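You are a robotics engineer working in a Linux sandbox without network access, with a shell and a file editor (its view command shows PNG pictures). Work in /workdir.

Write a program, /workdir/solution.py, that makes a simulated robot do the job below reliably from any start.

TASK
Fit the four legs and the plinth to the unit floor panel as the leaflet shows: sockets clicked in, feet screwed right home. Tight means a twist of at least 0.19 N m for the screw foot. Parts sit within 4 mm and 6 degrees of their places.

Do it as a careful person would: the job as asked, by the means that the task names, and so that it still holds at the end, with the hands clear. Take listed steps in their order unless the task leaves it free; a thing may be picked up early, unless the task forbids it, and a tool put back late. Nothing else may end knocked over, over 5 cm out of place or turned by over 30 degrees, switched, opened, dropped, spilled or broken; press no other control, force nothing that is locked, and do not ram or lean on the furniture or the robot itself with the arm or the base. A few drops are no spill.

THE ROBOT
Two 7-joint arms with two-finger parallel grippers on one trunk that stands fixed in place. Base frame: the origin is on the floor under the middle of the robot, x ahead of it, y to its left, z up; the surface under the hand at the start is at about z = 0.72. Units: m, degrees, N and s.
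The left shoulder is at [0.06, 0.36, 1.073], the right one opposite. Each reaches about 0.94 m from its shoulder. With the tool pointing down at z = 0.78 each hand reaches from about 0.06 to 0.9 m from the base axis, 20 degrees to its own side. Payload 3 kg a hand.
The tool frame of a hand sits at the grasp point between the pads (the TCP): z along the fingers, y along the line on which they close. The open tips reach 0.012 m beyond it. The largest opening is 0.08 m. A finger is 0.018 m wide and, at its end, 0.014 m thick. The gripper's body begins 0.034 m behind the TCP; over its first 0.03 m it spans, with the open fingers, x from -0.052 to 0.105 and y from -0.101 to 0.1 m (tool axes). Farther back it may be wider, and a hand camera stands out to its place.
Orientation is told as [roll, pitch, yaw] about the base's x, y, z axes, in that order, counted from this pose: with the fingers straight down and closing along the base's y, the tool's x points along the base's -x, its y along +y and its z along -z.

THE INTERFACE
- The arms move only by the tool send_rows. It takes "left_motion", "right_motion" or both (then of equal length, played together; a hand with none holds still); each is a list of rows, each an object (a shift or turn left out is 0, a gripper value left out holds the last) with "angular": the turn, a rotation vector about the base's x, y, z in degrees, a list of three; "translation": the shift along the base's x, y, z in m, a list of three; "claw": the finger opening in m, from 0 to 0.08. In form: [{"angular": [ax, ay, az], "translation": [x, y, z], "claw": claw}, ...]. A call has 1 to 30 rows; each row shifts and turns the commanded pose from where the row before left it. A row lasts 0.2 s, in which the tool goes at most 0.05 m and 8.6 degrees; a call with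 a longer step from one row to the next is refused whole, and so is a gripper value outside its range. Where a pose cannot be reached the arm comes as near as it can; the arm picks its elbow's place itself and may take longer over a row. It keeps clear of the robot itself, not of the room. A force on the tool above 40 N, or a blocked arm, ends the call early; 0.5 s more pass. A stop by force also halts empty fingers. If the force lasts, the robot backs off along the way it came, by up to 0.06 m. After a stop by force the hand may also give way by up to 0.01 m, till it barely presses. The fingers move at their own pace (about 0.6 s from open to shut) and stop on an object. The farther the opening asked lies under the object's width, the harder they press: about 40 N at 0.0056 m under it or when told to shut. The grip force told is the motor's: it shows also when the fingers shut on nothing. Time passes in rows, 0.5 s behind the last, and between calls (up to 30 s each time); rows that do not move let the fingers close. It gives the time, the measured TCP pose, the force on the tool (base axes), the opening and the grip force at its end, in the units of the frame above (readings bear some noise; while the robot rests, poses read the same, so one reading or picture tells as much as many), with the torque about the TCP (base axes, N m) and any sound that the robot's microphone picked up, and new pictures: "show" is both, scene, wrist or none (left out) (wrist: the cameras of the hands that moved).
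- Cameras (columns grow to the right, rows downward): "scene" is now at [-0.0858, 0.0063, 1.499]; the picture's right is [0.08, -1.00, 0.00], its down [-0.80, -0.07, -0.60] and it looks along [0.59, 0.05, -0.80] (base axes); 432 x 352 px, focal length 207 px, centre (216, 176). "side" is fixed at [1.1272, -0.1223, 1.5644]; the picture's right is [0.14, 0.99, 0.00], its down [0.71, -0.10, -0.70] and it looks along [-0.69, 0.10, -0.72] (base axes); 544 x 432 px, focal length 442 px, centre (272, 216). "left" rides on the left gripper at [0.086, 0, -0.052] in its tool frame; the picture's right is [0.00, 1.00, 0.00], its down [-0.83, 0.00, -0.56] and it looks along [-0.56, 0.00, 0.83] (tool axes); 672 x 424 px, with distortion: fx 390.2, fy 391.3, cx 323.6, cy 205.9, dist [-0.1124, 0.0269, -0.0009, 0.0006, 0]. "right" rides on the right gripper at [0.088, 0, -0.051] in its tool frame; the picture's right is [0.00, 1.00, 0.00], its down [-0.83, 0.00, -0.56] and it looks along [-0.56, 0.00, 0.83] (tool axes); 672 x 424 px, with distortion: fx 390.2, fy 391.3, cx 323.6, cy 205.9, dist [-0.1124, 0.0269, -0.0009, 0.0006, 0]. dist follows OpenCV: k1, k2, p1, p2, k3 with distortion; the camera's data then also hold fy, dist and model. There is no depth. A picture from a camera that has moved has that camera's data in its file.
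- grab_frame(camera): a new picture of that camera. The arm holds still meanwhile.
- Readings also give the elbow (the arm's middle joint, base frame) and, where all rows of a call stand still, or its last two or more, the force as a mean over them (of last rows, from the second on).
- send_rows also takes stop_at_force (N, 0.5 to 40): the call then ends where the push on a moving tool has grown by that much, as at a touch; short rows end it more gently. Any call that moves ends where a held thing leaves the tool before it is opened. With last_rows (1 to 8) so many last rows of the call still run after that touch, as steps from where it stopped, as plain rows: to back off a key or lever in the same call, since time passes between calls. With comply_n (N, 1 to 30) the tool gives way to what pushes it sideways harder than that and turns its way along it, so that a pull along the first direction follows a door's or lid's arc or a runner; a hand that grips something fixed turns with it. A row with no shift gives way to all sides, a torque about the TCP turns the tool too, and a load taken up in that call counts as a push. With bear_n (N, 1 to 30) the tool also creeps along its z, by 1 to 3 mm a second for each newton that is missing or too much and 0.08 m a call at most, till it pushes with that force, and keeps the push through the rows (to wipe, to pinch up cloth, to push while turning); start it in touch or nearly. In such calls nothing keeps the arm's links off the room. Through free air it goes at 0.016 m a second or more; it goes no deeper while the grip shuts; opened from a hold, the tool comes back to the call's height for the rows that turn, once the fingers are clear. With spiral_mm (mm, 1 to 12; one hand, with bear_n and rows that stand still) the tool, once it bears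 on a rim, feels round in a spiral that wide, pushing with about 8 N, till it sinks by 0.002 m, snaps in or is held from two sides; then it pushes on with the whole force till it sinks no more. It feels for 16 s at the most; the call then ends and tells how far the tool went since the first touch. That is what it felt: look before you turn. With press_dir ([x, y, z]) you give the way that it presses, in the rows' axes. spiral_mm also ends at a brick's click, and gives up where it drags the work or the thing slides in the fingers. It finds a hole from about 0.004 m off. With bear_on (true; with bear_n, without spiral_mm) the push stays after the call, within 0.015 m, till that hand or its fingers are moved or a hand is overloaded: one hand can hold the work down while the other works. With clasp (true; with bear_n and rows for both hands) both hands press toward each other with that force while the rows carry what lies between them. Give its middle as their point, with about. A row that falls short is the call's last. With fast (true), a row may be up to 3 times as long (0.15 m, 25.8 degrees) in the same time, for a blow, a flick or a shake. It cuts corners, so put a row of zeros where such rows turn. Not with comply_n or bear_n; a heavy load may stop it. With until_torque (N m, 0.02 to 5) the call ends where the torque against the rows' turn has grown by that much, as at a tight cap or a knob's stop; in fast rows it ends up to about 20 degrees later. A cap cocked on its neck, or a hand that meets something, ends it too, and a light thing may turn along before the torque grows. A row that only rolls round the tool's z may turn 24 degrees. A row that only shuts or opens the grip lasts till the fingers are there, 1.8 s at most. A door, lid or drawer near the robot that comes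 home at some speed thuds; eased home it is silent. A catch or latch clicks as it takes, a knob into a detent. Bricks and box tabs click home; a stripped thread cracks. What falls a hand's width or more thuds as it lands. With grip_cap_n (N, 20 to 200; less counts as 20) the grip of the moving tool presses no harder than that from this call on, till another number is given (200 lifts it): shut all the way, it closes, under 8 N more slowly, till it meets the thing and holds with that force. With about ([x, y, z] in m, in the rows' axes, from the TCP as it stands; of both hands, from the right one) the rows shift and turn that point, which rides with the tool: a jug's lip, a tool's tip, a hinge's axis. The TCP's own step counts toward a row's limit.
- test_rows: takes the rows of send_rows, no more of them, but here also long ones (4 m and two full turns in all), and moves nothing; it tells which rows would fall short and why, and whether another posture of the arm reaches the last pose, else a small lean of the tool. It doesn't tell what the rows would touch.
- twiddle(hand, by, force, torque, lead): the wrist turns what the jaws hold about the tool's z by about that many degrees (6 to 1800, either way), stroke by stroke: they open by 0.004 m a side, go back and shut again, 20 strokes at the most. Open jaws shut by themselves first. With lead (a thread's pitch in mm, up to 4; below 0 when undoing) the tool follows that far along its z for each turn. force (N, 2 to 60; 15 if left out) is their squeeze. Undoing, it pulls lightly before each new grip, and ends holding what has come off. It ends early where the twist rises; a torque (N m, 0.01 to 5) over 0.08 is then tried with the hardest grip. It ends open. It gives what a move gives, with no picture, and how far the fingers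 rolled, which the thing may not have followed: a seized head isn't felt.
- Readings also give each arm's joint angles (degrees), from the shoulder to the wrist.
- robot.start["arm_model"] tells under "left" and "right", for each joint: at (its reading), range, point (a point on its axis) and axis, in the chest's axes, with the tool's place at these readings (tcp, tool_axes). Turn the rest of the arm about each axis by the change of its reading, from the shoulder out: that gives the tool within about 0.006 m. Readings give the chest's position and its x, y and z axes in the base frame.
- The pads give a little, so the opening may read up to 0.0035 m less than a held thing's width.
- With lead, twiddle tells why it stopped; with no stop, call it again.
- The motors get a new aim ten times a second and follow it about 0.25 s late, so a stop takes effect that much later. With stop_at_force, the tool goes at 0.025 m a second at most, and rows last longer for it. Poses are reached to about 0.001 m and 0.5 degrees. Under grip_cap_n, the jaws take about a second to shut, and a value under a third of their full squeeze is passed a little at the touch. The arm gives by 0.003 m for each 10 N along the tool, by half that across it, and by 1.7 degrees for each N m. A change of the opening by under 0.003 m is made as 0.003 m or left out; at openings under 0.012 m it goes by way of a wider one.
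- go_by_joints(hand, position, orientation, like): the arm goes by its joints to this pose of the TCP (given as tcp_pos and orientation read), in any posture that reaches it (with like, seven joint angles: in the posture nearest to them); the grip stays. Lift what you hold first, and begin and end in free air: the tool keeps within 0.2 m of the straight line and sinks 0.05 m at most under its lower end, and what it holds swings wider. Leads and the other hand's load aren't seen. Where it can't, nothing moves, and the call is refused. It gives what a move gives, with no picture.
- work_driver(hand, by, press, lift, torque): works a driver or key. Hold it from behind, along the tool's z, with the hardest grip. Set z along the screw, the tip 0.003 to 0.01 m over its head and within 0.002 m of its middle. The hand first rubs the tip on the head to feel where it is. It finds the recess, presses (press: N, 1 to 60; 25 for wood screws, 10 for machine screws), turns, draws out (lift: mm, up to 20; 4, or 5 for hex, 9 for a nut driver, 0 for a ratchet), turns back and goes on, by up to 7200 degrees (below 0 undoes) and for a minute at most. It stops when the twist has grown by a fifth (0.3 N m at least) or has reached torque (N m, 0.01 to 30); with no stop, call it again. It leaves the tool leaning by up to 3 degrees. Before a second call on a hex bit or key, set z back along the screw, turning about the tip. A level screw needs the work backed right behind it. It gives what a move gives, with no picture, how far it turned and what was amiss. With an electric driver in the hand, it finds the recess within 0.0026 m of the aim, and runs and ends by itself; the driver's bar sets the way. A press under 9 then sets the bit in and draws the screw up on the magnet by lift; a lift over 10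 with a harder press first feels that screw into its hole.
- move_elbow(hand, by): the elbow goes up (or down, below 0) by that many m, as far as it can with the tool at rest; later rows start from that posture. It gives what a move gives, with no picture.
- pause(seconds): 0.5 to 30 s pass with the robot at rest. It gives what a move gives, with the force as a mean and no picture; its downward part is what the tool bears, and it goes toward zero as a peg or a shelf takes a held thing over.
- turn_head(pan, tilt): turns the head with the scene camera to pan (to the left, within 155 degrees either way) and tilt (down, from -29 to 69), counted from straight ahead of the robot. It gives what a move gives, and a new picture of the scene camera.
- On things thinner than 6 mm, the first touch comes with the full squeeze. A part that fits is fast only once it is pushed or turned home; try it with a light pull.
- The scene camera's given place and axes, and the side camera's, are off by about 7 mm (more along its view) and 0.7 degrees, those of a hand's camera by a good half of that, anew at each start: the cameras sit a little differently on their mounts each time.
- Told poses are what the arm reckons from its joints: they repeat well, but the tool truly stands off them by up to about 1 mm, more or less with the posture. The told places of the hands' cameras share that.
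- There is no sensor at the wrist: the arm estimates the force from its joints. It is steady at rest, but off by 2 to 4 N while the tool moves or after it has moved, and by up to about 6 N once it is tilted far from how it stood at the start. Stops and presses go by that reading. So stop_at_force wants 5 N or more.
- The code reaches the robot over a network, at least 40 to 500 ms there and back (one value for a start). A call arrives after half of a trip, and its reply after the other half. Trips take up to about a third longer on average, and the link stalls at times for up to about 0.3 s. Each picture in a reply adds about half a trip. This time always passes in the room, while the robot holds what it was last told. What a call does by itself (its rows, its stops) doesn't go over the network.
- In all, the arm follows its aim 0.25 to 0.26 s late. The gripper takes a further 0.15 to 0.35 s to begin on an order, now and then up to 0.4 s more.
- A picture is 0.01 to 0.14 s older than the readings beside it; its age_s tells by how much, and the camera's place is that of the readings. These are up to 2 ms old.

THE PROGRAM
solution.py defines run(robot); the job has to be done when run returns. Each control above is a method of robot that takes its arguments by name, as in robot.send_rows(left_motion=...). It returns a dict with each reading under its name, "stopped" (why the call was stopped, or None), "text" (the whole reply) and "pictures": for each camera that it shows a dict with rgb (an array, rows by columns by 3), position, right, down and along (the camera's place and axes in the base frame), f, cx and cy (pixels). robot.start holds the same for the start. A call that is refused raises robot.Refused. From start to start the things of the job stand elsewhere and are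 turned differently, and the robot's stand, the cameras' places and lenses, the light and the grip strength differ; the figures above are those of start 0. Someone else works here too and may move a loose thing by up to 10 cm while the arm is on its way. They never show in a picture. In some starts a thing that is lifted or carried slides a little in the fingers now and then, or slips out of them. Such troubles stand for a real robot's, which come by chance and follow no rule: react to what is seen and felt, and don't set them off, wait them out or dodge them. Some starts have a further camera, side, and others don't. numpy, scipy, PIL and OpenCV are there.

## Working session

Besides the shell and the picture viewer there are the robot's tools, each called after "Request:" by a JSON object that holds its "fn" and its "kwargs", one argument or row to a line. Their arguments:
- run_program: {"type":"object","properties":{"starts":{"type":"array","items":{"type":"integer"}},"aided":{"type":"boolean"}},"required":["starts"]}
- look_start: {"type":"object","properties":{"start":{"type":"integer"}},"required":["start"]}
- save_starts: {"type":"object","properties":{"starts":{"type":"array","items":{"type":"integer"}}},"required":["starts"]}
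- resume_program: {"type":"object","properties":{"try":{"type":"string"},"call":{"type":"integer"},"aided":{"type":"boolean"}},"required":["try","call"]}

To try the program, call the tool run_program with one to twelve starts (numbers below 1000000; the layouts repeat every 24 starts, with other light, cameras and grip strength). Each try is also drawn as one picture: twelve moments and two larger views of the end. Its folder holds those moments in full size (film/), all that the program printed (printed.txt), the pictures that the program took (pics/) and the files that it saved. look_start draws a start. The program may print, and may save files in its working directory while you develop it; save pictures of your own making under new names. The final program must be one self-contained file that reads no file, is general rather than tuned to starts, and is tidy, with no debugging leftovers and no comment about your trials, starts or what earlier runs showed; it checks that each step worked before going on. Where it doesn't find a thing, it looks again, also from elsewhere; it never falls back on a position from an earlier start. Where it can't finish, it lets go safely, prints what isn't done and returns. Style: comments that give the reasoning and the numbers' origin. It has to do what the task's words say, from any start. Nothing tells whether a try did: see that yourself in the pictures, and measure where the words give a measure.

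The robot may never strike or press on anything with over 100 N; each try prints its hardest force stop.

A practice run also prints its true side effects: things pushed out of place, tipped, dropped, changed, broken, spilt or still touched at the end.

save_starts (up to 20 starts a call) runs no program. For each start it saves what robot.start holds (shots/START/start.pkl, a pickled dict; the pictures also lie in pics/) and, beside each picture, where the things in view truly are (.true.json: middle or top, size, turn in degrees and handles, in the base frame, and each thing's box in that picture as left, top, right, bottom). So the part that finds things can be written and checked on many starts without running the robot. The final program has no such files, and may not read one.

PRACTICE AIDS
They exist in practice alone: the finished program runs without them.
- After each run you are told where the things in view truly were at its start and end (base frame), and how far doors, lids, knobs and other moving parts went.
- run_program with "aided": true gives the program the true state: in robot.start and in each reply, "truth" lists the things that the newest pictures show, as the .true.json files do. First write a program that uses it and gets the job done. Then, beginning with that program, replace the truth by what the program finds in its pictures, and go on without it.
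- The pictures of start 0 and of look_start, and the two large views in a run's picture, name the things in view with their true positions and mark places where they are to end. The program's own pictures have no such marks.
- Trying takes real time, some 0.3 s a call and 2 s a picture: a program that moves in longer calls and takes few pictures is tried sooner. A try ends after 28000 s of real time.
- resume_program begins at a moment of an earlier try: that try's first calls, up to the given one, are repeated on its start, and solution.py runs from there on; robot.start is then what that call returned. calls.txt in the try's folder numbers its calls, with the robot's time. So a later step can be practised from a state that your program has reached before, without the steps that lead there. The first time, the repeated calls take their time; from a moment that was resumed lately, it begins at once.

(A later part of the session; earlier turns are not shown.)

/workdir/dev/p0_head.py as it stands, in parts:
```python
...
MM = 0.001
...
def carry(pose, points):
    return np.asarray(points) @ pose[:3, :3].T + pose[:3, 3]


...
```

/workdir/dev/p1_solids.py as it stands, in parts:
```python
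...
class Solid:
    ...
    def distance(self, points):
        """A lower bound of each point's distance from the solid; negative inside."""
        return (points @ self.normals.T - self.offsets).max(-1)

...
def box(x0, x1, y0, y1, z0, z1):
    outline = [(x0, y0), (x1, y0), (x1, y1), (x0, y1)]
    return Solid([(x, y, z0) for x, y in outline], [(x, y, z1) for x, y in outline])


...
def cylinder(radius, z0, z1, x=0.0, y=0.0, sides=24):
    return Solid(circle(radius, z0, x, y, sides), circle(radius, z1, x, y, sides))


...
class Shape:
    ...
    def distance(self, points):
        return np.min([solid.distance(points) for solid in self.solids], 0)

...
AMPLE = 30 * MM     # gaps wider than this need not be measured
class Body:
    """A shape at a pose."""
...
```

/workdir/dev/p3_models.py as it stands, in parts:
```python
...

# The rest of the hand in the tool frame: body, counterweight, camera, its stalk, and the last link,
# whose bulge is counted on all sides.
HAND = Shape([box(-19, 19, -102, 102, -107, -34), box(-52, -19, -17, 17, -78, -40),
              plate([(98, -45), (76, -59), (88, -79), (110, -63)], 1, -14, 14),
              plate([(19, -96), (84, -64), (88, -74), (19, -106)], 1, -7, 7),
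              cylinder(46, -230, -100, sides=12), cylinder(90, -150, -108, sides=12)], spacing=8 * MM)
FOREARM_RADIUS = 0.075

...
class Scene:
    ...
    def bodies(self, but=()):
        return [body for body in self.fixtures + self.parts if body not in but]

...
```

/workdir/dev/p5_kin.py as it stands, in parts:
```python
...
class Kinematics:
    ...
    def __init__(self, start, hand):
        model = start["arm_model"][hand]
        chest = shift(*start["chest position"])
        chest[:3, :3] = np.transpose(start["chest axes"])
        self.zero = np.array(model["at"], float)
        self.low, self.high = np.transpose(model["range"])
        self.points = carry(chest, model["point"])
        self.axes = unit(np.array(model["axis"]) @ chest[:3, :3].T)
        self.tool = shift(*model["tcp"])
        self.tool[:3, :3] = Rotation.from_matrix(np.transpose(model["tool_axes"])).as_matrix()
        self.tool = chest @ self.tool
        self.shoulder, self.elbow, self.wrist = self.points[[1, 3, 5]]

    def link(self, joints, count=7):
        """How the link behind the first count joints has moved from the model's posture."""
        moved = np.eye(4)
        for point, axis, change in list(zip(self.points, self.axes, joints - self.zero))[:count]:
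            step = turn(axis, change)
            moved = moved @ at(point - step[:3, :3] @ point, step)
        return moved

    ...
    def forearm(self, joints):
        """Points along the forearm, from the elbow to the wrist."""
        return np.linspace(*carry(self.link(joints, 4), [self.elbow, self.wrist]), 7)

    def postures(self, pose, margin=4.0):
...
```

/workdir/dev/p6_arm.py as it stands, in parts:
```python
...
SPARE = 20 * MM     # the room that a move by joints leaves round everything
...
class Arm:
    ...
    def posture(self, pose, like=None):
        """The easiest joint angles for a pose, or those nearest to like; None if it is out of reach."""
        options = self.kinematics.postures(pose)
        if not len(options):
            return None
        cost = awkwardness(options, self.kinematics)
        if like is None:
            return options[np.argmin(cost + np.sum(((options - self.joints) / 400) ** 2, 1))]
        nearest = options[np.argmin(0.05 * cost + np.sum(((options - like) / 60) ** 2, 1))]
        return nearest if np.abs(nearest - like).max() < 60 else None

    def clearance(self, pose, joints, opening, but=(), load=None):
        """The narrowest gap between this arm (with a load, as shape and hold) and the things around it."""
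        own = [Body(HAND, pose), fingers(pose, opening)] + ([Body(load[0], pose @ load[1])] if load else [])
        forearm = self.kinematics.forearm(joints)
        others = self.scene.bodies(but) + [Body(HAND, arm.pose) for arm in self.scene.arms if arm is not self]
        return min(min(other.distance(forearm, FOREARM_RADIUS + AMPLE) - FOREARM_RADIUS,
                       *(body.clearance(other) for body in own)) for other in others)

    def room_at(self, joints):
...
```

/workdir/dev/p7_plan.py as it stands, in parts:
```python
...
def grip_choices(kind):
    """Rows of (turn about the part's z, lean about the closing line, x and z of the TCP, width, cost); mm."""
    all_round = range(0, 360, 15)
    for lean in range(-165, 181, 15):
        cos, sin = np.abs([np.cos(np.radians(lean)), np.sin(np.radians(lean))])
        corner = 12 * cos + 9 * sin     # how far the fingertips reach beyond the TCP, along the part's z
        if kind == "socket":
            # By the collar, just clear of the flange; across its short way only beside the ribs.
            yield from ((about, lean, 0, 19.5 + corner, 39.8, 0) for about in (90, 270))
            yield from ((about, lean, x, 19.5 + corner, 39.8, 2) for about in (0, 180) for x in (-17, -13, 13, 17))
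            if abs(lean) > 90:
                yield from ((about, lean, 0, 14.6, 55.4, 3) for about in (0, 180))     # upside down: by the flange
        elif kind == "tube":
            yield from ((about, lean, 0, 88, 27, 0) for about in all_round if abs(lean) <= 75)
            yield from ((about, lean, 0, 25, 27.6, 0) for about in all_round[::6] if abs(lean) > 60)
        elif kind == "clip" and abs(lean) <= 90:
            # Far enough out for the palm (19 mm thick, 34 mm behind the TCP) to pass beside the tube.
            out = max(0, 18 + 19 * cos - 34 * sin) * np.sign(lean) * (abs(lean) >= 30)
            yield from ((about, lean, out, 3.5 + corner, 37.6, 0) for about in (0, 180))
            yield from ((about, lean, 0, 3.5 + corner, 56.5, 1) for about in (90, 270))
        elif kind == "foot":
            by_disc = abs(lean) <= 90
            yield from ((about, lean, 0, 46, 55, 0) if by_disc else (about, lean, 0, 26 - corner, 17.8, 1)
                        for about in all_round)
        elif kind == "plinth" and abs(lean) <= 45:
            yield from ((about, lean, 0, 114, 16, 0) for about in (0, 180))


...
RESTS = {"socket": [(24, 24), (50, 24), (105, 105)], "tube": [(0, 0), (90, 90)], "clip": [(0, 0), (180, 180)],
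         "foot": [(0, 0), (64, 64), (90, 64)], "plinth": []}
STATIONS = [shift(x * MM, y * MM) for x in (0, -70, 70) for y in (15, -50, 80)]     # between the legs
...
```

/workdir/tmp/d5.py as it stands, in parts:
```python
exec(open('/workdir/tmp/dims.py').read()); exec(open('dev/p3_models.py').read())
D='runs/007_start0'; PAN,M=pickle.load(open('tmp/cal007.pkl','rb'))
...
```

```bash
cd /workdir; cat dev/tail_data.py dev/lib.py dev/build.sh tmp/t5.py tmp/t7.py tmp/t8.py tmp/t9.py tmp/truth.py; python3 tmp/ls2.py | head -60
```

```text
import pickle,time,os
def run(robot):
    t0=time.time(); c0=time.process_time()
    scene=Scene(); arms=scene.arms=[Arm(robot,h,scene) for h in HANDS]
    for a in arms: a.park()
    r=robot.turn_head(pan=8,tilt=50); out={'scene':r['pictures']['scene'],'truth':list(r.get('truth',[]))}
    bench=find_panel(View(out['scene']))
    scene.fixtures=[Body(JIG,bench),Body(LEAFLET,bench@shift(0.2,-0.04,TABLE))]
    grab=robot.grab_frame; last={}
    class R:
        Refused=robot.Refused
        def __getattr__(s,k): return getattr(robot,k)
        def grab_frame(s,camera):
            r=grab(camera=camera); last['pic']=r['pictures'][camera]; out['truth']+=r.get('truth',[]); return r
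    for a in arms:
        a.robot=R(); s=a.side; vs=[]; out['cal_'+a.hand]=[]; out['sur_'+a.hand]=[]; miss=[]
        for i,(y,d,ro,p,yaw) in enumerate([(.05,.33,0,25,0),(.13,.28,0,-5,0),(.0,.3,0,15,70),(.13,.22,0,25,100),(0,.3,0,15,-70),(.12,.24,20,15,-20),(-.1,.26,-20,10,20)]):
            v=a.look(carry(bench,(-0.02,s*y,0)),d,ro*s,p,yaw*s)
            if v: vs.append(v); out['cal_'+a.hand].append(last['pic'])
            else: miss.append('c%d'%i)
        a.mount,a.bench=calibrate(vs,bench)
        y=0.385 if s>0 else -0.325
        for i,(x,p,yaw) in enumerate([(-.07,10,75),(.15,10,75),(.2,15,0),(.0,34,0),(-.08,5,0),(-.07,10,-75),(.15,10,-75),(-.05,10,-150)]):
            v=a.look(carry(a.bench,(x,y,0)),.36,0,p,yaw*s)
            if v: out['sur_'+a.hand].append((i,last['pic']))
            else: miss.append('s%d'%i)
        a.park(); out[a.hand]=(a.mount,a.bench,a.camera)
        if miss: print(a.hand,miss)
    pickle.dump(out,open('data.pkl','wb'))
    print('real',round(time.time()-t0),'cpu',round(time.process_time()-c0),os.cpu_count(),os.path.exists('/workdir/NOTES.md'))
import sys,pickle,glob,time,os
sys.path.insert(0,'/workdir/tmp')
for _f in sorted(glob.glob('/workdir/dev/p[0-9]*.py')): exec(compile(open(_f).read(),_f,'exec'))
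import truth as TR
np.set_printoptions(precision=2,suppress=True,linewidth=170)
def data(s,keep=None):
    f=sorted(glob.glob(f'/workdir/runs/01[234]_start{s}/data.pkl'))[-1]; d=pickle.load(open(f,'rb')); d['views']={}
    for h in HANDS:
        m,b,cam=d[h]; vs=[]
        for i,pic in d['sur_'+h]:
            if keep and i not in keep: continue
            v=View(pic,m); v.fingers=fingers(v.told@inverse(cam),0.08); v.i=i; vs.append(v)
        d['views'][h]=vs
    d['bench']=d['left'][1]
    return d
def mont(ims,cols,name,sc=1.0):
    ims=[cv2.resize(np.ascontiguousarray(i if i.ndim==3 else np.dstack([i]*3)),None,fx=sc,fy=sc,interpolation=cv2.INTER_AREA if sc<1 else cv2.INTER_CUBIC) for i in ims]
    while len(ims)%cols: ims.append(ims[0]*0)
    cv2.imwrite(name,np.vstack([np.hstack(ims[i:i+cols]) for i in range(0,len(ims),cols)])[...,::-1])
HAVE=(0,2,3,4,5,7,8,9,11,12,13,16)

def draw_edges(v,bodies,blockers=(),sc=1.0):
    im=cv2.resize(((v.rgb/255.)**0.7*255).astype(np.uint8),None,fx=sc,fy=sc,interpolation=cv2.INTER_CUBIC)
    for b in bodies:
        for p in v.project(carry(b.pose,b.shape.points[visible_edges(b,v,[o for o in blockers if o is not b])])):
            cv2.circle(im,tuple(np.round(((p+.5)*sc-.5)*16).astype(int)),12,(255,0,255),-1,cv2.LINE_AA,4)
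    return im
def tilt(p): return round(float(angle(p.pose[:3,2],Z)))
def match(p,T):
    c=[t for t in T if p.kind in t['name'].split() and not(p.kind=='plinth' and 'clip' in t['name'])]
    t=min(c,key=lambda t:np.linalg.norm(np.array(t['centre'])-p.centre)); return (p.centre-t['centre'])*1000,t['tilt']
def scene_of(s):
    b,L,ps=pickle.load(open(f'/workdir/tmp/scene{s}.pkl','rb')); sc=Scene(); sc.bench=b; sc.fixtures=[Body(JIG,b),Part('leaflet',L)]; sc.parts=[Part(*p) for p in ps]; return sc
def crops(p,views,blockers,half=70,sc=2):
    out=[]
    for v in views:
        im=draw_edges(v,[p],blockers,sc); c=v.project(p.centre)*sc
        out.append(cv2.getRectSubPix(im,(2*half*sc,2*half*sc),(float(c[0]),float(c[1]))))
    return out
class FakeRobot:
    class Refused(Exception): pass
    def __init__(s,n): s.start=pickle.load(open(f'/workdir/shots/{n}/start.pkl','rb'))
def fake_arms(sc,n):
    r=FakeRobot(n); sc.arms=[Arm(r,h,sc) for h in HANDS]
    for a in sc.arms: a.pose=a.rest; a.joints=a.posture(a.rest)
def ttilt(p): return round(float(angle(p[:3,2],-Z)))
#!/bin/bash
# build.sh [tail.py]: solution.py from the pieces (+ optional development tail)
cd /workdir; cat dev/p[0-9]*.py $1 > solution.py; python3 -c "import ast;ast.parse(open('solution.py').read())" && wc -l solution.py
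exec(open('/workdir/dev/lib.py').read())
keep=None if len(sys.argv)<2 else tuple(map(int,sys.argv[1]))
ims=[]
for s in HAVE:
    d=data(s,keep); T=TR.truth(s); sc=Scene(); sc.bench=d['bench']; sc.fixtures=[Body(JIG,sc.bench)]
    V=d['views']['left']+d['views']['right']; t0=time.time()
    take_stock(sc,V); o=[]
    for p in sc.parts:
        e,tt=match(p,T); q=quality(Part(p.kind,p.pose),p.views,sc.bodies([p]))
        tl=tilt(p) if p.kind!='clip' else min(tilt(p),180-tilt(p))
        if np.linalg.norm(e)>2.2 or abs(tl-tt)>3 or q<0.5: o.append(f'{p.kind} {e.round(1)} {tl}/{tt} q{q:.2f}')
    t1=time.time()
    q,L=find_upright(sc,'leaflet',V,sc.bench@shift(0.235,-0.03,TABLE),0.1)
    r=inverse(sc.bench)@L.pose
    print(s,{k:sc.missing(k) for k in COUNTS if sc.missing(k)},o,round(t1-t0,1),'leaf %.2f'%q,(r[:2,3]*1000).round(),turn_between(np.eye(4),r)[2].round(),round(time.time()-t1,1))
    v=View(d['scene']); v.fingers=fingers(shift(z=9),0.08); ims.append(draw_edges(v,[L],sc=1.6)[100:380,150:520])
    if not keep: pickle.dump((sc.bench,L.pose,[(p.kind,p.pose) for p in sc.parts]),open(f'tmp/scene{s}.pkl','wb'))
mont(ims,4,'tmp/a.png')
exec(open('/workdir/dev/lib.py').read())
t=time.time(); print({k:len(grips(k)) for k in COUNTS},round(time.time()-t,1))
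for s in (map(int,sys.argv[1:]) if sys.argv[1:] else HAVE):
    sc=scene_of(s); fake_arms(sc,s); print('==',s,sc.bench[:2,3])
    for kind in COUNTS:
        o=[];t=time.time()
        order=PLACES[kind] if kind not in('tube','foot') else PLACES[kind][2:]+PLACES[kind][:2]
        for pl in order:
            for k in range(4):
                P=Planner(sc); src=[(p,squared_up(p)) for p in sc.loose(kind)]
                plan=P.transfer(src,sc.bench@pl,ENTRY[kind]+HOVER); d=plan is not None
                plan=plan or P.by_the_panel(src,sc.bench@pl)
                if not plan: o.append('FAIL'); break
                o.append('%s%s%d[%d/%d c%.0f]'%(plan.arm.hand[0],'' if d else '~',tilt(plan.part),ttilt(plan.source@plan.grip.pose),ttilt(plan.target@plan.grip.pose),plan.cost))
                plan.part.pose=plan.target
                if d: plan.part.fitted=True; break
                tl=tilt(plan.part); rest=dict(RESTS[kind])[tl]
                
                if rest!=tl:
                    ax=unit(np.cross(Z,plan.target[:3,2])); q=turn(ax,rest-tl)@at((0,0,0),plan.target); c=plan.part.centre
                    q=shift(*(c-carry(q,plan.part.shape.centre)))@q; plan.part.pose=shift(z=sc.bench[2,3]-carry(q,plan.part.shape.corners)[:,2].min())@q
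        print('  ',kind,' '.join(o),'%.0fs'%(time.time()-t))
exec(open('/workdir/dev/lib.py').read())
def why(s,kind,tl,n=9):
    sc=scene_of(s); fake_arms(sc,s); p=[p for p in sc.loose(kind) if tilt(p)>tl][0]; a=sc.arms[1]; P=Planner(sc); src=squared_up(p)
    sc.parts=[q for q in sc.parts if q is p or q.kind in('plinth','foot') and kind!='foot' or q.kind=='plinth']
    print(s,p.pose[:3,2],p.centre,carry(inverse(sc.bench),p.centre),(inverse(sc.bench)@sc.fixtures[1].pose)[:2,3])
    b=strain(a,kind,[src])[0]; R=[]
    for g in np.flatnonzero(np.isfinite(b)):
        G=grips(kind)[g]; pose=src@G.pose; j=a.posture(pose)
        if abs(pose[2,1])>0.2: continue
        r=P.reach(a,p,pose,G.width,LIFT)
        R.append((-1 if j is None else a.clearance(pose,j,G.width+0.01,[p]),ttilt(pose),'cam %.1f'%pose[2,0],'z%d'%(G.pose[2,3]*1000),'b%.1f'%b[g],[round(float(x)*1000,1) for x in(fingers(pose,G.width+.01).clearance(sc.fixtures[0]),fingers(pose,G.width+.01).clearance(sc.fixtures[1]),Body(HAND,pose).clearance(sc.fixtures[0]),Body(HAND,pose).clearance(sc.fixtures[1]))],r and round(float(r.cost),1)))
    if kind=='foot': R=[r for r in R if r[1]>25]
    print(len(R),sum(r[-1] is not None for r in R))
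    for r in sorted(R,key=lambda r:-r[0])[:n]: print('  ','%.1f'%(r[0]*1000),*r[1:])
why(9,'tube',80); why(12,'tube',80); why(4,'foot',170,14)
exec(open('/workdir/dev/lib.py').read())
ims=[]
for s,cam in((0,'side'),(4,'side'),(0,'scene'),(4,'scene')):
    st=pickle.load(open(f'shots/{s}/start.pkl','rb')); v=View(st['pictures'][cam]); k=2 if cam=='side' else 2.52
    im=cv2.resize(v.rgb,(1088,864) ,interpolation=cv2.INTER_CUBIC); kk=np.array([1088/v.width,864/v.height])
    for h in HANDS:
        K=Kinematics(st,h); q=np.array(st[h+'_joint angles']); L=K.link(q,5); T=K.tool_pose(q)
        w=carry(L,K.wrist); e=carry(K.link(q,4),K.elbow); a6=L[:3,:3]@K.axes[5]; a5=L[:3,:3]@K.axes[4]
        def ball(p,r,c):
            u=v.project(p)*kk; d=(p-v.eye)@v.pose[:3,2]; cv2.circle(im,tuple(u.astype(int)),int(r*v.focal[0]*kk[0]/d),c,1,cv2.LINE_AA)
        ball(w,0.058,(255,0,0)); ball(w+0.08*a6,0.05,(0,0,255)); ball(w+0.07*a6-0.1*a5,0.045,(0,0,255)); ball(w-0.2*a5,0.06,(255,0,0)); ball(e,0.07,(255,0,0))
        for p in v.project(carry(T,HAND.points))*kk: cv2.circle(im,tuple(p.astype(int)),1,(0,170,0),-1)
        if s==0 and cam=='side': print(a5,a6,w-e)
    ims.append(im[:520])
mont(ims,2,'tmp/a.png',0.8)
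import json,glob,numpy as np
def truth(s):
    th={}
    for f in glob.glob(f'/workdir/shots/{s%24}/pics/*.true.json'):
        for t in json.load(open(f))['things']: th[(t['name'],tuple(t['centre']))]=t
    return list(th.values())
def panel(s):
    T=truth(s); p=[t for t in T if 'panel' in t['name']]
    if p: return np.array(p[0]['centre'])+[0,0,0.009]
    P=np.array([t for t in T if t['name']=='plinth board'][0]['centre'])+[-0.015,0.4385,0]; P[2]=0.753; return P
0 True 16 [0.473 0.037] -90.0 sock(-146,466,749;123,58) tube(-132,-263,791;156,0) clip(159,266,745;-172,0) clip(160,388,745;141,0) foot(193,-352,738;0,64)
1 True 16 [0.673 0.186] -90.0 sock(-124,450,748;-127,25) tube(-145,-284,791;-58,0) clip(156,452,744;-167,27) clip(166,262,745;-91,0) foot(-162,-382,760;-176,0)
2 True 16 [0.623 0.088] -90.0 tube(-131,-260,791;79,0) tube(248,-247,734;2,90) clip(150,276,745;-67,0) clip(185,394,742;153,22) foot(140,-314,758;146,47)
3 True 16 [0.473 0.037] -90.0 sock(-145,456,748;152,24) sock(25,472,740;-92,24) tube(-157,-271,791;178,0) clip(146,464,740;-23,22) clip(176,334,745;32,0) foot(-158,-328,760;-90,0) leaf(330,-20,853;-91,0)
4 True 16 [0.623 0.136] -90.0 tube(-162,-288,791;-114,0) clip(123,470,737;-173,25) clip(162,304,745;-101,0) foot(283,-355,745;-109,180)
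5 True 16 [0.623 0.087] -90.0 sock(-160,428,749;-67,25) sock(-17,487,745;-104,108) tube(-141,-266,791;97,0) clip(137,420,745;-135,0) clip(140,284,745;176,0) foot(-138,-324,760;-1,0)
6 True 16 [0.723 0.136] -90.0 sock(4,472,740;92,24) clip(94,434,745;18,0) clip(117,286,745;-26,0) foot(-161,-284,760;-68,0) foot(167,-363,761;-6,5)
7 True 16 [0.523 0.186] -90.0 sock(-133,489,745;104,108) tube(-147,-274,791;117,0) tube(267,-233,734;100,90) clip(152,388,745;136,0) clip(156,312,745;-85,0) foot(59,-282,760;157,0)
8 True 16 [0.623 0.087] -90.0 sock(-100,480,745;98,108) sock(59,444,750;13,25) tube(-160,-296,791;-89,0) tube(256,-264,734;84,90) clip(102,282,745;64,0) clip(166,403,745;-129,0) foot(-152,-365,761;92,6)
9 True 16 [0.623 0.186] -90.0 sock(85,406,755;153,24) tube(250,-248,734;-139,90) clip(129,312,745;-93,0) clip(181,446,738;-41,29) foot(-161,-314,760;-48,0)
10 True 16 [0.623 0.087] -90.0 tube(-134,-266,791;-83,0) clip(123,390,745;-90,0) clip(176,256,745;2,0) foot(-157,-336,760;-87,0)
11 True 16 [0.423 0.088] -90.0 sock(-2,460,748;179,17) tube(268,-349,734;-168,90) clip(168,318,745;-13,0) clip(172,399,745;46,0) leaf(341,1,853;-102,0)
12 True 16 [0.573 0.088] -90.0 sock(51,472,740;-98,24) tube(-164,-296,791;22,0) tube(279,-213,734;-95,90) clip(119,316,745;-90,0) clip(123,390,745;-90,0) foot(253,-312,745;-130,180)
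13 True 16 [0.623 0.087] -90.0 sock(-101,452,748;126,24) sock(-6,493,745;119,108) tube(-143,-292,791;72,0) clip(93,364,745;19,0) clip(179,392,744;150,27) foot(59,-280,760;-77,0)
14 True 16 [0.573 0.136] -90.0 sock(7,484,745;-97,108) tube(-145,-272,791;23,0) clip(103,433,745;51,0) clip(154,296,745;6,0)
15 True 16 [ 0.573 -0.014] -90.0 sock(35,484,745;81,108) tube(-162,-286,791;-157,0) clip(112,280,745;136,0) clip(139,430,745;-113,0) foot(-164,-366,760;-23,0)
16 True 16 [0.523 0.087] -90.0 sock(-149,466,749;123,58) tube(-140,-285,791;179,0) clip(130,282,745;47,0) clip(132,382,745;79,0) foot(201,-363,739;-62,64)
17 True 16 [ 0.523 -0.013] -90.0 sock(34,462,748;120,24) tube(-136,-282,791;4,0) clip(166,298,745;0,0) clip(192,378,738;-91,27) foot(167,-350,761;-154,7)
18 True 16 [0.573 0.136] -90.0 sock(26,450,748;-126,25) tube(-154,-274,791;20,0) clip(136,440,745;83,0) clip(147,282,745;61,0)
19 True 16 [0.623 0.036] -90.0 tube(-152,-267,791;175,0) clip(113,450,745;129,0) clip(125,314,745;-92,0) foot(-162,-368,760;60,0)
20 True 16 [0.623 0.088] -90.0 tube(-135,-268,791;114,0) tube(255,-266,734;180,90) clip(139,424,745;-45,0) clip(175,252,745;-83,0) foot(-163,-340,760;63,0) foot(49,-324,760;169,0)
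21 True 16 [0.623 0.087] -90.0 sock(-52,458,748;-131,24) sock(72,448,749;-1,20) tube(-157,-285,791;-141,0) clip(138,288,745;-34,0) clip(166,404,745;18,0)
22 True 16 [0.573 0.088] -90.0 sock(-118,458,748;162,20) sock(37,475,740;83,24) tube(-137,-284,791;93,0) clip(158,306,745;79,0) clip(185,387,742;141,21) foot(-10,-280,760;165,0) foot(206,-355,738;26,64)
23 True 16 [0.573 0.188] -90.0 sock(-143,482,745;86,108) clip(142,288,745;37,0) clip(180,440,742;-162,27) foot(-161,-340,760;-105,0)
```

```bash
cd /workdir; ls shots/9/pics shots/12/pics shots/4/pics | head -40; python3 tmp/t9.py; cat tmp/mont.py
```

```text
shots/12/pics:
000_left.json
000_left.png
000_left.true.json
000_right.json
000_right.png
000_right.true.json
000_scene.json
000_scene.png
000_scene.true.json
000_side.json
000_side.png
000_side.true.json

shots/4/pics:
000_left.json
000_left.png
000_left.true.json
000_right.json
000_right.png
000_right.true.json
000_scene.json
000_scene.png
000_scene.true.json
000_side.json
000_side.png
000_side.true.json

shots/9/pics:
000_left.json
000_left.png
000_left.true.json
000_right.json
000_right.png
000_right.true.json
000_scene.json
000_scene.png
000_scene.true.json
000_side.json
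000_side.png
[-0.66  0.45  0.61] [0.57 0.83 0.  ] [ 0.29 -0.2  -0.17]
[ 0.87 -0.08 -0.48] [ 0.09  1.   -0.  ] [ 0.38 -0.03 -0.11]
import sys,cv2,numpy as np
# usage: mont.py out cols scale files...
out,cols,sc=sys.argv[1],int(sys.argv[2]),float(sys.argv[3])
ims=[]
for f in sys.argv[4:]:
    rot=False
    if f.endswith(':r'): f=f[:-2];rot=True
    crop=None
    if '@' in f:
        f,c=f.split('@');crop=[int(v) for v in c.split(',')]
    im=cv2.imread(f)
    if crop: im=im[crop[1]:crop[3],crop[0]:crop[2]]
    if rot: im=im[::-1,::-1].copy()
    ims.append(cv2.resize(im,None,fx=sc,fy=sc,interpolation=cv2.INTER_CUBIC if sc>1 else cv2.INTER_AREA))
H=max(i.shape[0] for i in ims);W=max(i.shape[1] for i in ims)
rows=(len(ims)+cols-1)//cols
M=np.zeros((rows*H,cols*W,3),np.uint8)
for k,i in enumerate(ims):
    M[k//cols*H:k//cols*H+i.shape[0],k%cols*W:k%cols*W+i.shape[1]]=i
cv2.imwrite(out,M)
```

View /workdir/tmp/a.png

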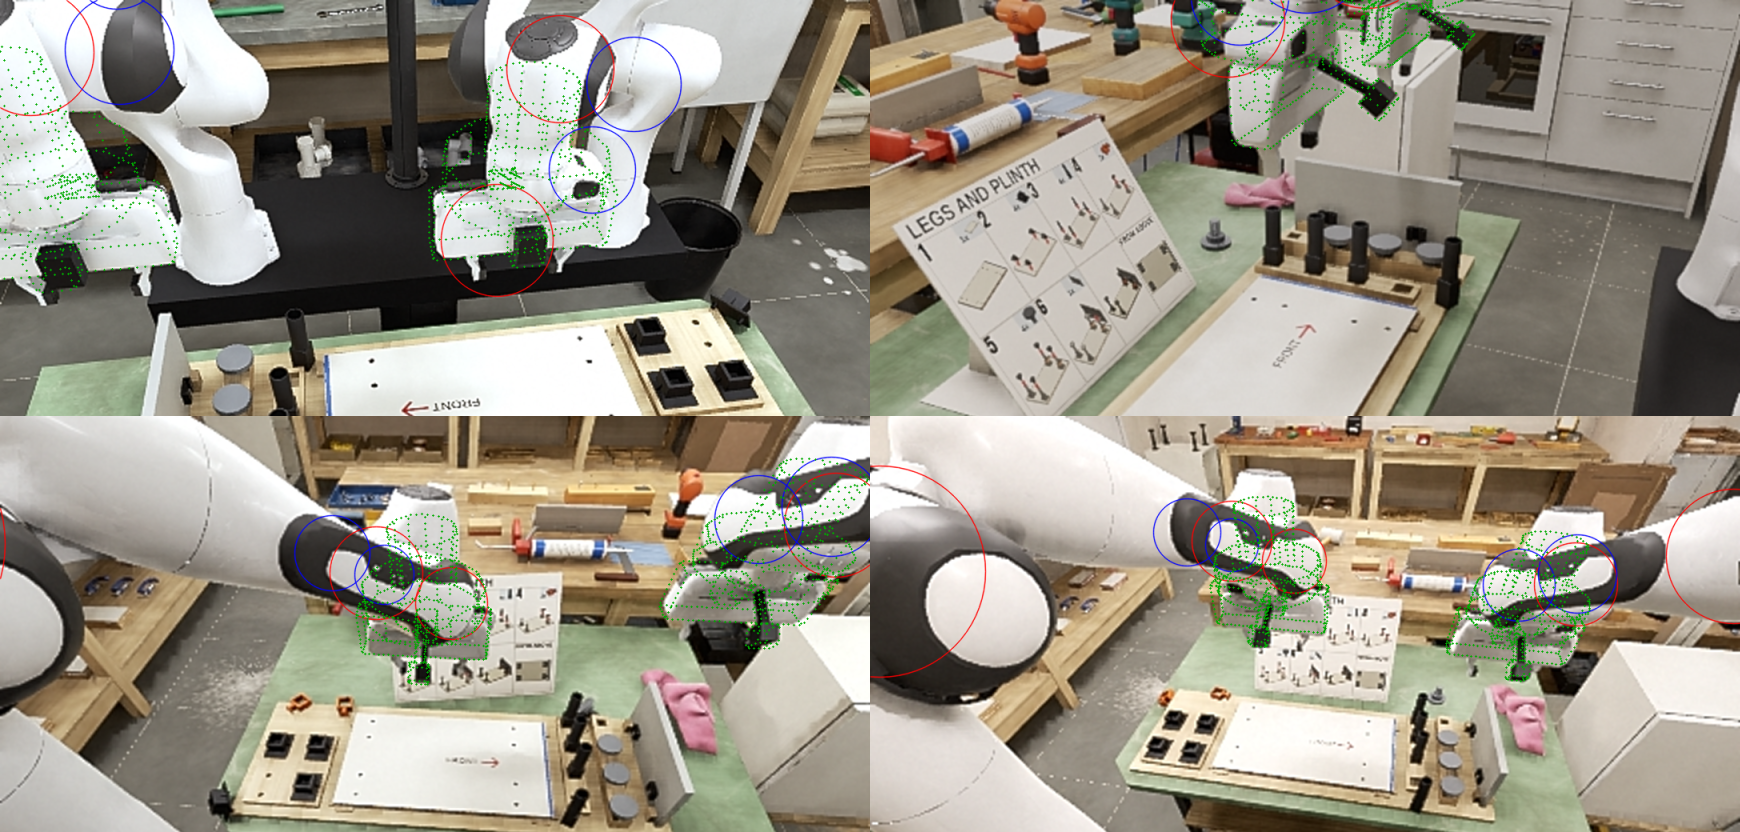

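```bash
cd /workdir; python3 - <<'E'
import re
def sub(f,a,b):
    s=open(f).read(); assert s.count(a)==1,(f,a,s.count(a)); open(f,'w').write(s.replace(a,b))
sub('dev/p3_models.py','''# The rest of the hand in the tool frame: body, counterweight, camera, its stalk, and the last link,
# whose bulge is counted on all sides.''','''# The rest of the hand in the tool frame: body, counterweight, camera, its stalk, and the last link
# with its bulge.''')
sub('dev/p3_models.py','''cylinder(46, -230, -100, sides=12), cylinder(90, -150, -108, sides=12)], spacing=8 * MM)
FOREARM_RADIUS = 0.075''','''cylinder(48, -280, -100, sides=12), box(-36, 36, -92, 92, -175, -108)], spacing=8 * MM)
FOREARM_RADIUS = 0.06''')
sub('dev/p5_kin.py','''        self.shoulder, self.elbow, self.wrist = self.points[[1, 3, 5]]
''','''        self.shoulder, self.elbow, self.wrist = self.points[[1, 3, 5]]
        # The forearm passes the wrist on one side of joint 6; a mirrored arm has its axes reversed.
        bulge = 0.07 * self.axes[5] * np.sign(self.axes[4] @ (self.wrist - self.elbow))
        line = np.linspace(self.elbow, self.wrist, 7)
        self.balls = np.vstack([line, line[4:] + np.outer((0.7, 0.9, 1), bulge)])
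''')
sub('dev/p5_kin.py','''        """Points along the forearm, from the elbow to the wrist."""
        return np.linspace(*carry(self.link(joints, 4), [self.elbow, self.wrist]), 7)
''','''        """The middles of balls that enclose the forearm, from the elbow to the wrist."""
        return carry(self.link(joints, 5), self.balls)
''')
sub('dev/p6_arm.py','''        if like is None:
            return options[np.argmin(cost + np.sum(((options - self.joints) / 400) ** 2, 1))]
        nearest = options[np.argmin(0.05 * cost + np.sum(((options - like) / 60) ** 2, 1))]
        return nearest if np.abs(nearest - like).max() < 60 else None
''','''        if like is not None:
            nearest = options[np.argmin(0.05 * cost + np.sum(((options - like) / 60) ** 2, 1))]
            return nearest if np.abs(nearest - like).max() < 60 else None
        options = options[np.argsort(cost + np.sum(((options - self.joints) / 400) ** 2, 1))]
        while len(options):
            if self.forearm_room(options[0], self.scene.fixtures) > SPARE / 2:
                return options[0]
            options = options[np.abs(options - options[0]).max(1) > 15]
        return None

    def forearm_room(self, joints, others):
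        balls = self.kinematics.forearm(joints)
        return min((other.distance(balls, FOREARM_RADIUS + AMPLE) - FOREARM_RADIUS for other in others), default=AMPLE)
''')
sub('dev/p6_arm.py','''        forearm = self.kinematics.forearm(joints)
        others = self.scene.bodies(but) + [Body(HAND, arm.pose) for arm in self.scene.arms if arm is not self]
        return min(min(other.distance(forearm, FOREARM_RADIUS + AMPLE) - FOREARM_RADIUS,
                       *(body.clearance(other) for body in own)) for other in others)
''','''        others = self.scene.bodies(but) + [Body(HAND, arm.pose) for arm in self.scene.arms if arm is not self]
        return min(self.forearm_room(joints, others), *(body.clearance(other) for body in own for other in others))
''')
E
python3 tmp/t8.py
```

```text
9 [ 0.81  0.59 -0.01] [ 0.88 -0.06  0.73] [ 0.25 -0.25 -0.02] [0.25 0.01]
18 0
   -4.2 45 cam 0.7 z19 b2.6 [3.8, 30.0, -4.2, 30.0] None
   -4.6 15 cam 0.3 z22 b2.3 [6.8, 25.3, 13.5, -4.6] None
   -4.8 30 cam 0.5 z25 b1.0 [-1.9, 18.5, 4.9, 10.9] None
   -5.1 15 cam -0.3 z23 b1.9 [2.9, 25.3, -0.7, 23.3] None
   -5.7 30 cam 0.5 z23 b1.4 [1.5, 21.7, 3.2, 12.7] None
   -6.0 15 cam 0.3 z23 b1.9 [2.9, 25.3, 13.4, -6.0] None
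   -6.7 45 cam 0.7 z22 b2.1 [0.9, 27.9, -6.7, 30.0] None
   -6.9 45 cam 0.7 z25 b1.6 [-1.9, 23.9, -6.9, 30.0] None
   -7.0 30 cam -0.5 z25 b1.0 [-1.9, 18.5, -7.0, 30.0] None
12 [ 1.   -0.09 -0.01] [ 0.85 -0.13  0.73] [ 0.28 -0.21 -0.02] [0.23 0.03]
24 1
   2.6 29 cam 0.5 z21 b1.7 [6.5, 2.6, 16.3, 19.9] 2.7
   2.4 14 cam -0.2 z22 b1.5 [8.3, 2.4, 9.2, 9.3] None
   2.4 14 cam 0.2 z22 b1.5 [8.3, 2.4, 30.0, 9.3] None
   2.0 29 cam 0.5 z23 b1.2 [3.1, 2.0, 12.8, 16.6] None
   1.8 14 cam -0.2 z23 b1.0 [4.5, 1.9, 7.5, 6.6] None
   1.8 14 cam 0.2 z23 b1.0 [4.5, 1.9, 29.7, 6.6] None
   1.7 44 cam 0.7 z22 b2.1 [2.4, 1.7, 3.0, 25.1] None
   0.5 44 cam 0.7 z19 b2.6 [5.3, 2.5, 0.5, 28.8] None
   -0.4 29 cam 0.5 z25 b0.7 [-0.4, 1.1, 9.3, 13.2] None
4 [-0.02 -0.   -1.  ] [ 0.91 -0.22  0.75] [ 0.28 -0.35 -0.01] [0.23 0.01]
38 2
   14.7 44 cam 0.7 z11 b3.2 [23.8, 30.0, 22.2, 17.3] None
   9.2 29 cam -0.5 z11 b2.2 [24.0, 30.0, 12.2, 30.0] 0.9
   9.2 29 cam 0.5 z11 b2.2 [24.0, 30.0, 30.0, 30.0] 0.9
   2.8 44 cam -0.7 z11 b3.2 [23.8, 30.0, 2.8, 17.3] None
   1.1 44 cam 0.7 z11 b2.5 [23.9, 30.0, 30.0, 26.3] None
   -1.6 29 cam -0.5 z11 b1.8 [24.1, 30.0, 1.3, 30.0] None
   -1.6 29 cam 0.5 z11 b1.8 [24.1, 30.0, 30.0, 30.0] None
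   -6.5 29 cam 0.5 z11 b1.7 [24.2, 30.0, 30.0, 30.0] None
   -6.5 29 cam -0.5 z11 b1.7 [24.2, 30.0, 0.5, 30.0] None
   -7.0 44 cam -0.7 z11 b2.5 [23.9, 30.0, -7.0, 26.3] None
   -7.7 59 cam 0.9 z12 b3.3 [24.0, 30.0, 13.8, 30.0] None
   -11.7 29 cam -0.5 z11 b1.7 [24.1, 30.0, 4.3, 30.0] None
   -12.7 44 cam 0.7 z11 b2.1 [24.2, 30.0, 30.0, 30.0] None
   -19.5 44 cam -0.7 z11 b2.1 [24.0, 30.0, -7.4, 30.0] None
```

```bash
cd /workdir; python3 - <<'E'
def sub(f,a,b):
    s=open(f).read(); assert s.count(a)==1,(f,a,s.count(a)); open(f,'w').write(s.replace(a,b))
sub('dev/p7_plan.py','''            yield from ((about, lean, 0, 25, 27.6, 0) for about in all_round[::6] if abs(lean) > 60)
''','''            # A lying tube is taken wherever there is room.
            yield from ((about, lean + half, 0, z, 27.6 if z < 45 else 27, 0.5) for about in all_round[::6]
                        for z in (14, 32, 56, 74, 96) for half in (0, 7.5) if 30 <= abs(lean) <= 135)
''')
sub('dev/p7_plan.py','''"foot": [(0, 0), (64, 64), (90, 64)], "plinth": []}''','''"foot": [(0, 0), (64, 64), (90, 64), (180, 180)], "plinth": []}''')
E
python3 tmp/t8.py; python3 tmp/t7.py 9 12 4
```

```text
9 [ 0.81  0.59 -0.01] [ 0.88 -0.06  0.73] [ 0.25 -0.25 -0.02] [0.25 0.01]
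81 1
   2.7 15 cam 0.3 z11 b2.3 [6.9, 30.0, 13.6, 2.7] 2.0
   1.3 15 cam 0.3 z12 b1.8 [3.0, 30.0, 9.7, 1.3] None
   1.0 22 cam 0.4 z28 b2.3 [5.8, 19.2, 13.0, 1.0] None
   0.9 22 cam 0.4 z12 b1.5 [2.2, 30.0, 5.8, 11.5] None
   0.1 22 cam 0.4 z10 b2.0 [5.9, 30.0, 9.4, 13.0] None
   -0.4 22 cam 0.4 z30 b1.9 [2.1, 17.3, 11.0, -0.4] None
   -0.9 15 cam 0.3 z14 b1.4 [-0.9, 30.0, 5.9, -0.2] None
   -1.5 22 cam 0.4 z14 b1.1 [-1.5, 30.0, 3.2, 8.7] None
   -2.0 30 cam 0.5 z30 b1.8 [1.5, 18.2, 8.8, 8.0] None
12 [ 1.   -0.09 -0.01] [ 0.85 -0.13  0.73] [ 0.28 -0.21 -0.02] [0.23 0.03]
123 14
   6.9 22 cam 0.4 z10 b1.7 [7.5, 6.9, 25.0, 24.3] 1.2
   6.7 29 cam 0.5 z10 b2.0 [6.7, 7.6, 16.4, 29.5] 1.1
   6.5 14 cam -0.2 z11 b1.6 [8.5, 6.5, 9.2, 18.8] 1.2
   6.5 14 cam 0.2 z11 b1.6 [8.5, 6.5, 29.3, 18.8] 1.2
   6.0 37 cam 0.6 z9 b2.4 [6.0, 8.4, 7.3, 29.6] 1.3
   5.4 7 cam -0.1 z12 b1.9 [9.5, 6.1, 16.8, 13.1] 1.3
   5.4 7 cam 0.1 z12 b1.9 [9.5, 6.1, 30.0, 13.1] 1.3
   3.9 14 cam -0.2 z12 b1.1 [4.6, 3.9, 5.3, 16.1] 1.6
   3.9 14 cam 0.2 z12 b1.1 [4.6, 3.9, 29.8, 16.1] 1.6
4 [-0.02 -0.   -1.  ] [ 0.91 -0.22  0.75] [ 0.28 -0.35 -0.01] [0.23 0.01]
38 2
   14.7 44 cam 0.7 z11 b3.2 [23.8, 30.0, 22.2, 17.3] None
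   9.2 29 cam -0.5 z11 b2.2 [24.0, 30.0, 12.2, 30.0] 0.9
   9.2 29 cam 0.5 z11 b2.2 [24.0, 30.0, 30.0, 30.0] 0.9
   2.8 44 cam -0.7 z11 b3.2 [23.8, 30.0, 2.8, 17.3] None
   1.1 44 cam 0.7 z11 b2.5 [23.9, 30.0, 30.0, 26.3] None
   -1.6 29 cam -0.5 z11 b1.8 [24.1, 30.0, 1.3, 30.0] None
   -1.6 29 cam 0.5 z11 b1.8 [24.1, 30.0, 30.0, 30.0] None
   -6.5 29 cam 0.5 z11 b1.7 [24.2, 30.0, 30.0, 30.0] None
   -6.5 29 cam -0.5 z11 b1.7 [24.2, 30.0, 0.5, 30.0] None
   -7.0 44 cam -0.7 z11 b2.5 [23.9, 30.0, -7.0, 26.3] None
   -7.7 59 cam 0.9 z12 b3.3 [24.0, 30.0, 13.8, 30.0] None
   -11.7 29 cam -0.5 z11 b1.7 [24.1, 30.0, 4.3, 30.0] None
   -12.7 44 cam 0.7 z11 b2.1 [24.2, 30.0, 30.0, 30.0] None
   -19.5 44 cam -0.7 z11 b2.1 [24.0, 30.0, -7.4, 30.0] None
{'socket': 424, 'tube': 2160, 'clip': 292, 'foot': 576, 'plinth': 10} 1.6
== 9 [0.62 0.19]
   socket l0[0/0 c2] l0[0/0 c2] l0[0/0 c2] l24[9/15 c2] 3s
   tube l0[0/0 c0] l0[0/0 c0] r0[0/0 c0] r~90[15/15 c14] l90[30/60 c7] 5s
   clip l180[30/30 c5] l29[16/45 c7] 1s
   foot l1[1/0 c0] l1[16/15 c2] r1[1/0 c1] r1[1/0 c1] 3s
   plinth r0[0/0 c0] 0s
== 12 [0.57 0.09]
   socket l25[10/15 c2] l0[0/0 c2] l0[0/0 c2] l0[0/0 c2] 3s
   tube l0[0/0 c0] l0[15/15 c0] r0[0/0 c0] r~91[7/8 c13] r90[22/68 c7] 17s
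   clip l180[30/30 c5] l179[30/30 c5] 2s
   foot l2[2/0 c1] r2[16/15 c2] r1[1/0 c1] r~179[44/45 c8] l64[34/30 c2] 9s
   plinth r0[0/0 c0] 0s
== 4 [0.62 0.14]
   socket l0[0/0 c2] l0[0/0 c2] l0[0/0 c2] l0[0/0 c2] 4s
   tube l0[0/0 c0] l0[0/0 c0] r0[0/0 c0] r0[0/0 c0] 0s
   clip l1[30/30 c6] l24[21/45 c8] 2s
   foot l1[15/15 c1] l0[15/15 c2] r1[1/0 c1] r~179[29/60 c10] l64[34/30 c2] 6s
   plinth r0[0/0 c0] 0s
```

```bash
cd /workdir; cat dev/exp4.py dev/explib.py; cat runs/011_start0/printed.txt | cut -c1-330 | head -60; ls runs
```

```text
def run(robot):
    b=Bot(robot); h='right'
    t0=time.time()
    def turn_(a,n,**kw):
        b.last=robot.send_rows(right_motion=[{'angular':[0,0,a]}]*n,**kw); r=b.last
        print(r['right_orientation'][2],r['right_torque'][2],r['right_tcp_pos'][2],r['right_ft_force'][2],r['stopped'] and r['stopped'][-90:-45],[l for l in r['text'].split('\n') if 'heard' in l])
    grip(b,h,0.0)
    print('undo')
    for k in range(10): turn_(2,1)
    print('do')
    for k in range(26): turn_(-2,1)
    for k in range(8): turn_(-6,1)
    tr(b,h,'foot',[0.39,-0.12,0.87]); print(time.time()-t0)
import numpy as np, pickle, cv2
from scipy.spatial.transform import Rotation as Rot
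R0=np.diag([-1.,1,-1])
def rpy(r,p,y): return Rot.from_euler('xyz',[r,p,y],degrees=True).as_matrix()@R0
CAMP=np.array([0.087,0,-0.052]); CAMA=np.array([-0.562,0,0.827])
class Bot:
    def __init__(s,robot):
        s.r=robot; s.last=robot.start; s.n=0
        s.cmd={h:s.pose(h) for h in('left','right')}
    def pose(s,h):
        return np.array(s.last[h+'_tcp_pos'],float), rpy(*s.last[h+'_orientation'])
    def move(s,h,p=None,R=None,claw=None,step=0.045,astep=8,**kw):
        p0,Ra=s.cmd[h]
        p=p0 if p is None else np.array(p,float); R=Ra if R is None else R
        rv=Rot.from_matrix(R@Ra.T).as_rotvec(degrees=True)
        n=max(1,int(np.ceil(max(np.linalg.norm(p-p0)/step,np.linalg.norm(rv)/astep))))
        row={'translation':list((p-p0)/n),'angular':list(rv/n)}
        if claw is not None: row['claw']=claw
        k=n
        while k>0:
            m=min(k,30);k-=m
            s.last=s.r.send_rows(**{h+'_motion':[row]*m},**kw)
            if s.last['stopped']: print('STOP',s.last['stopped']);break
        s.cmd[h]=(p,R)
        q,Q=s.pose(h)
        if s.last['stopped'] or np.linalg.norm(q-p)>0.004:
            print('off',np.round(q-p,4)); s.cmd[h]=(q,Q)
        return s.last
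    def look(s,h,t,d,R,name=None):
        p=np.array(t)-R@(CAMP+CAMA*d)
        s.move(h,p,R)
        return s.snap(h,name)
    def snap(s,h,name=None):
        r=s.r.grab_frame(camera=h); pic=r['pictures'][h]
        name=name or 'v%03d'%s.n; s.n+=1
        pickle.dump({'pic':pic,'truth':r.get('truth'),'tcp':s.last.get(h+'_tcp_pos'),'ori':s.last.get(h+'_orientation')},open(name+'.pkl','wb'))
        cv2.imwrite(name+'.png',pic['rgb'][::-1,::-1,::-1])
        return r
grip 307.8 [0.3908, -0.1181, 0.8876] [0.2, -0.4, 52.1] F [0.7, 0.6, -1.0] T [-0.05, 0.01, 0.0] w 0.0541 40.1 []
undo
54.0 0.01 0.8876 -0.3 None []
55.9 -0.25 0.8876 -0.5 None []
57.7 -0.34 0.8876 0.4 None []
59.6 -0.21 0.8876 -1.2 None []
61.9 -0.18 0.8876 -0.7 None []
63.8 -0.31 0.8876 0.4 None []
65.9 -0.29 0.8876 -0.5 None []
67.7 -0.29 0.8876 0.2 None []
69.8 -0.1 0.8877 0.3 None []
72.0 -0.11 0.8877 -0.4 None []
do
70.5 0.11 0.8877 -0.3 None []
68.5 -0.03 0.8877 0.1 None []
66.6 0.14 0.8877 -0.1 None []
64.6 0.2 0.8877 -0.3 None []
62.6 0.16 0.8876 -1.0 None []
60.8 0.22 0.8876 -0.8 None []
58.8 0.24 0.8876 -1.5 None []
56.7 0.27 0.8876 -1.1 None []
55.0 0.32 0.8876 -2.0 None []
52.8 0.34 0.8876 -0.4 None []
50.9 0.31 0.8875 -0.6 None []
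49.9 0.86 0.8876 0.0 None []
49.1 1.55 0.8876 0.6 None []
47.7 1.85 0.8877 0.4 None []
45.5 1.71 0.8877 0.3 None []
42.8 1.43 0.8877 -0.8 None []
40.9 1.26 0.8877 -0.3 None []
38.7 1.3 0.8878 -1.3 None []
36.2 1.2 0.8877 -1.5 None []
33.7 0.78 0.8874 0.7 None []
32.2 1.05 0.8874 -0.5 None []
30.4 1.14 0.8874 -0.1 None []
28.7 1.2 0.8874 -0.7 None []
27.1 1.61 0.8874 -0.1 None []
25.6 1.74 0.8874 -0.1 None []
23.6 1.84 0.8874 0.1 None []
16.7 1.34 0.8874 -0.9 None []
9.5 1.03 0.8874 -0.5 None []
4.9 1.43 0.8874 -0.9 None []
-0.9 1.52 0.8874 0.7 None []
-7.6 1.4 0.8874 -0.1 None []
-14.1 0.81 0.8874 1.6 None []
-18.6 1.55 0.8874 0.6 None []
-25.3 1.45 0.8874 0.5 None []
   truth [0.391, -0.118, 0.867] -5.0 0
104.32208824157715
002_start1
004_start0
005_start0
006_start2
006_start5
006_start6
006_start7
007_start0
008_start6
009_start0
010_start0
011_start0
012_start0
012_start4
013_start1
013_start11
013_start12
013_start13
013_start16
013_start2
013_start3
013_start5
013_start6
013_start7
013_start8
013_start9
```

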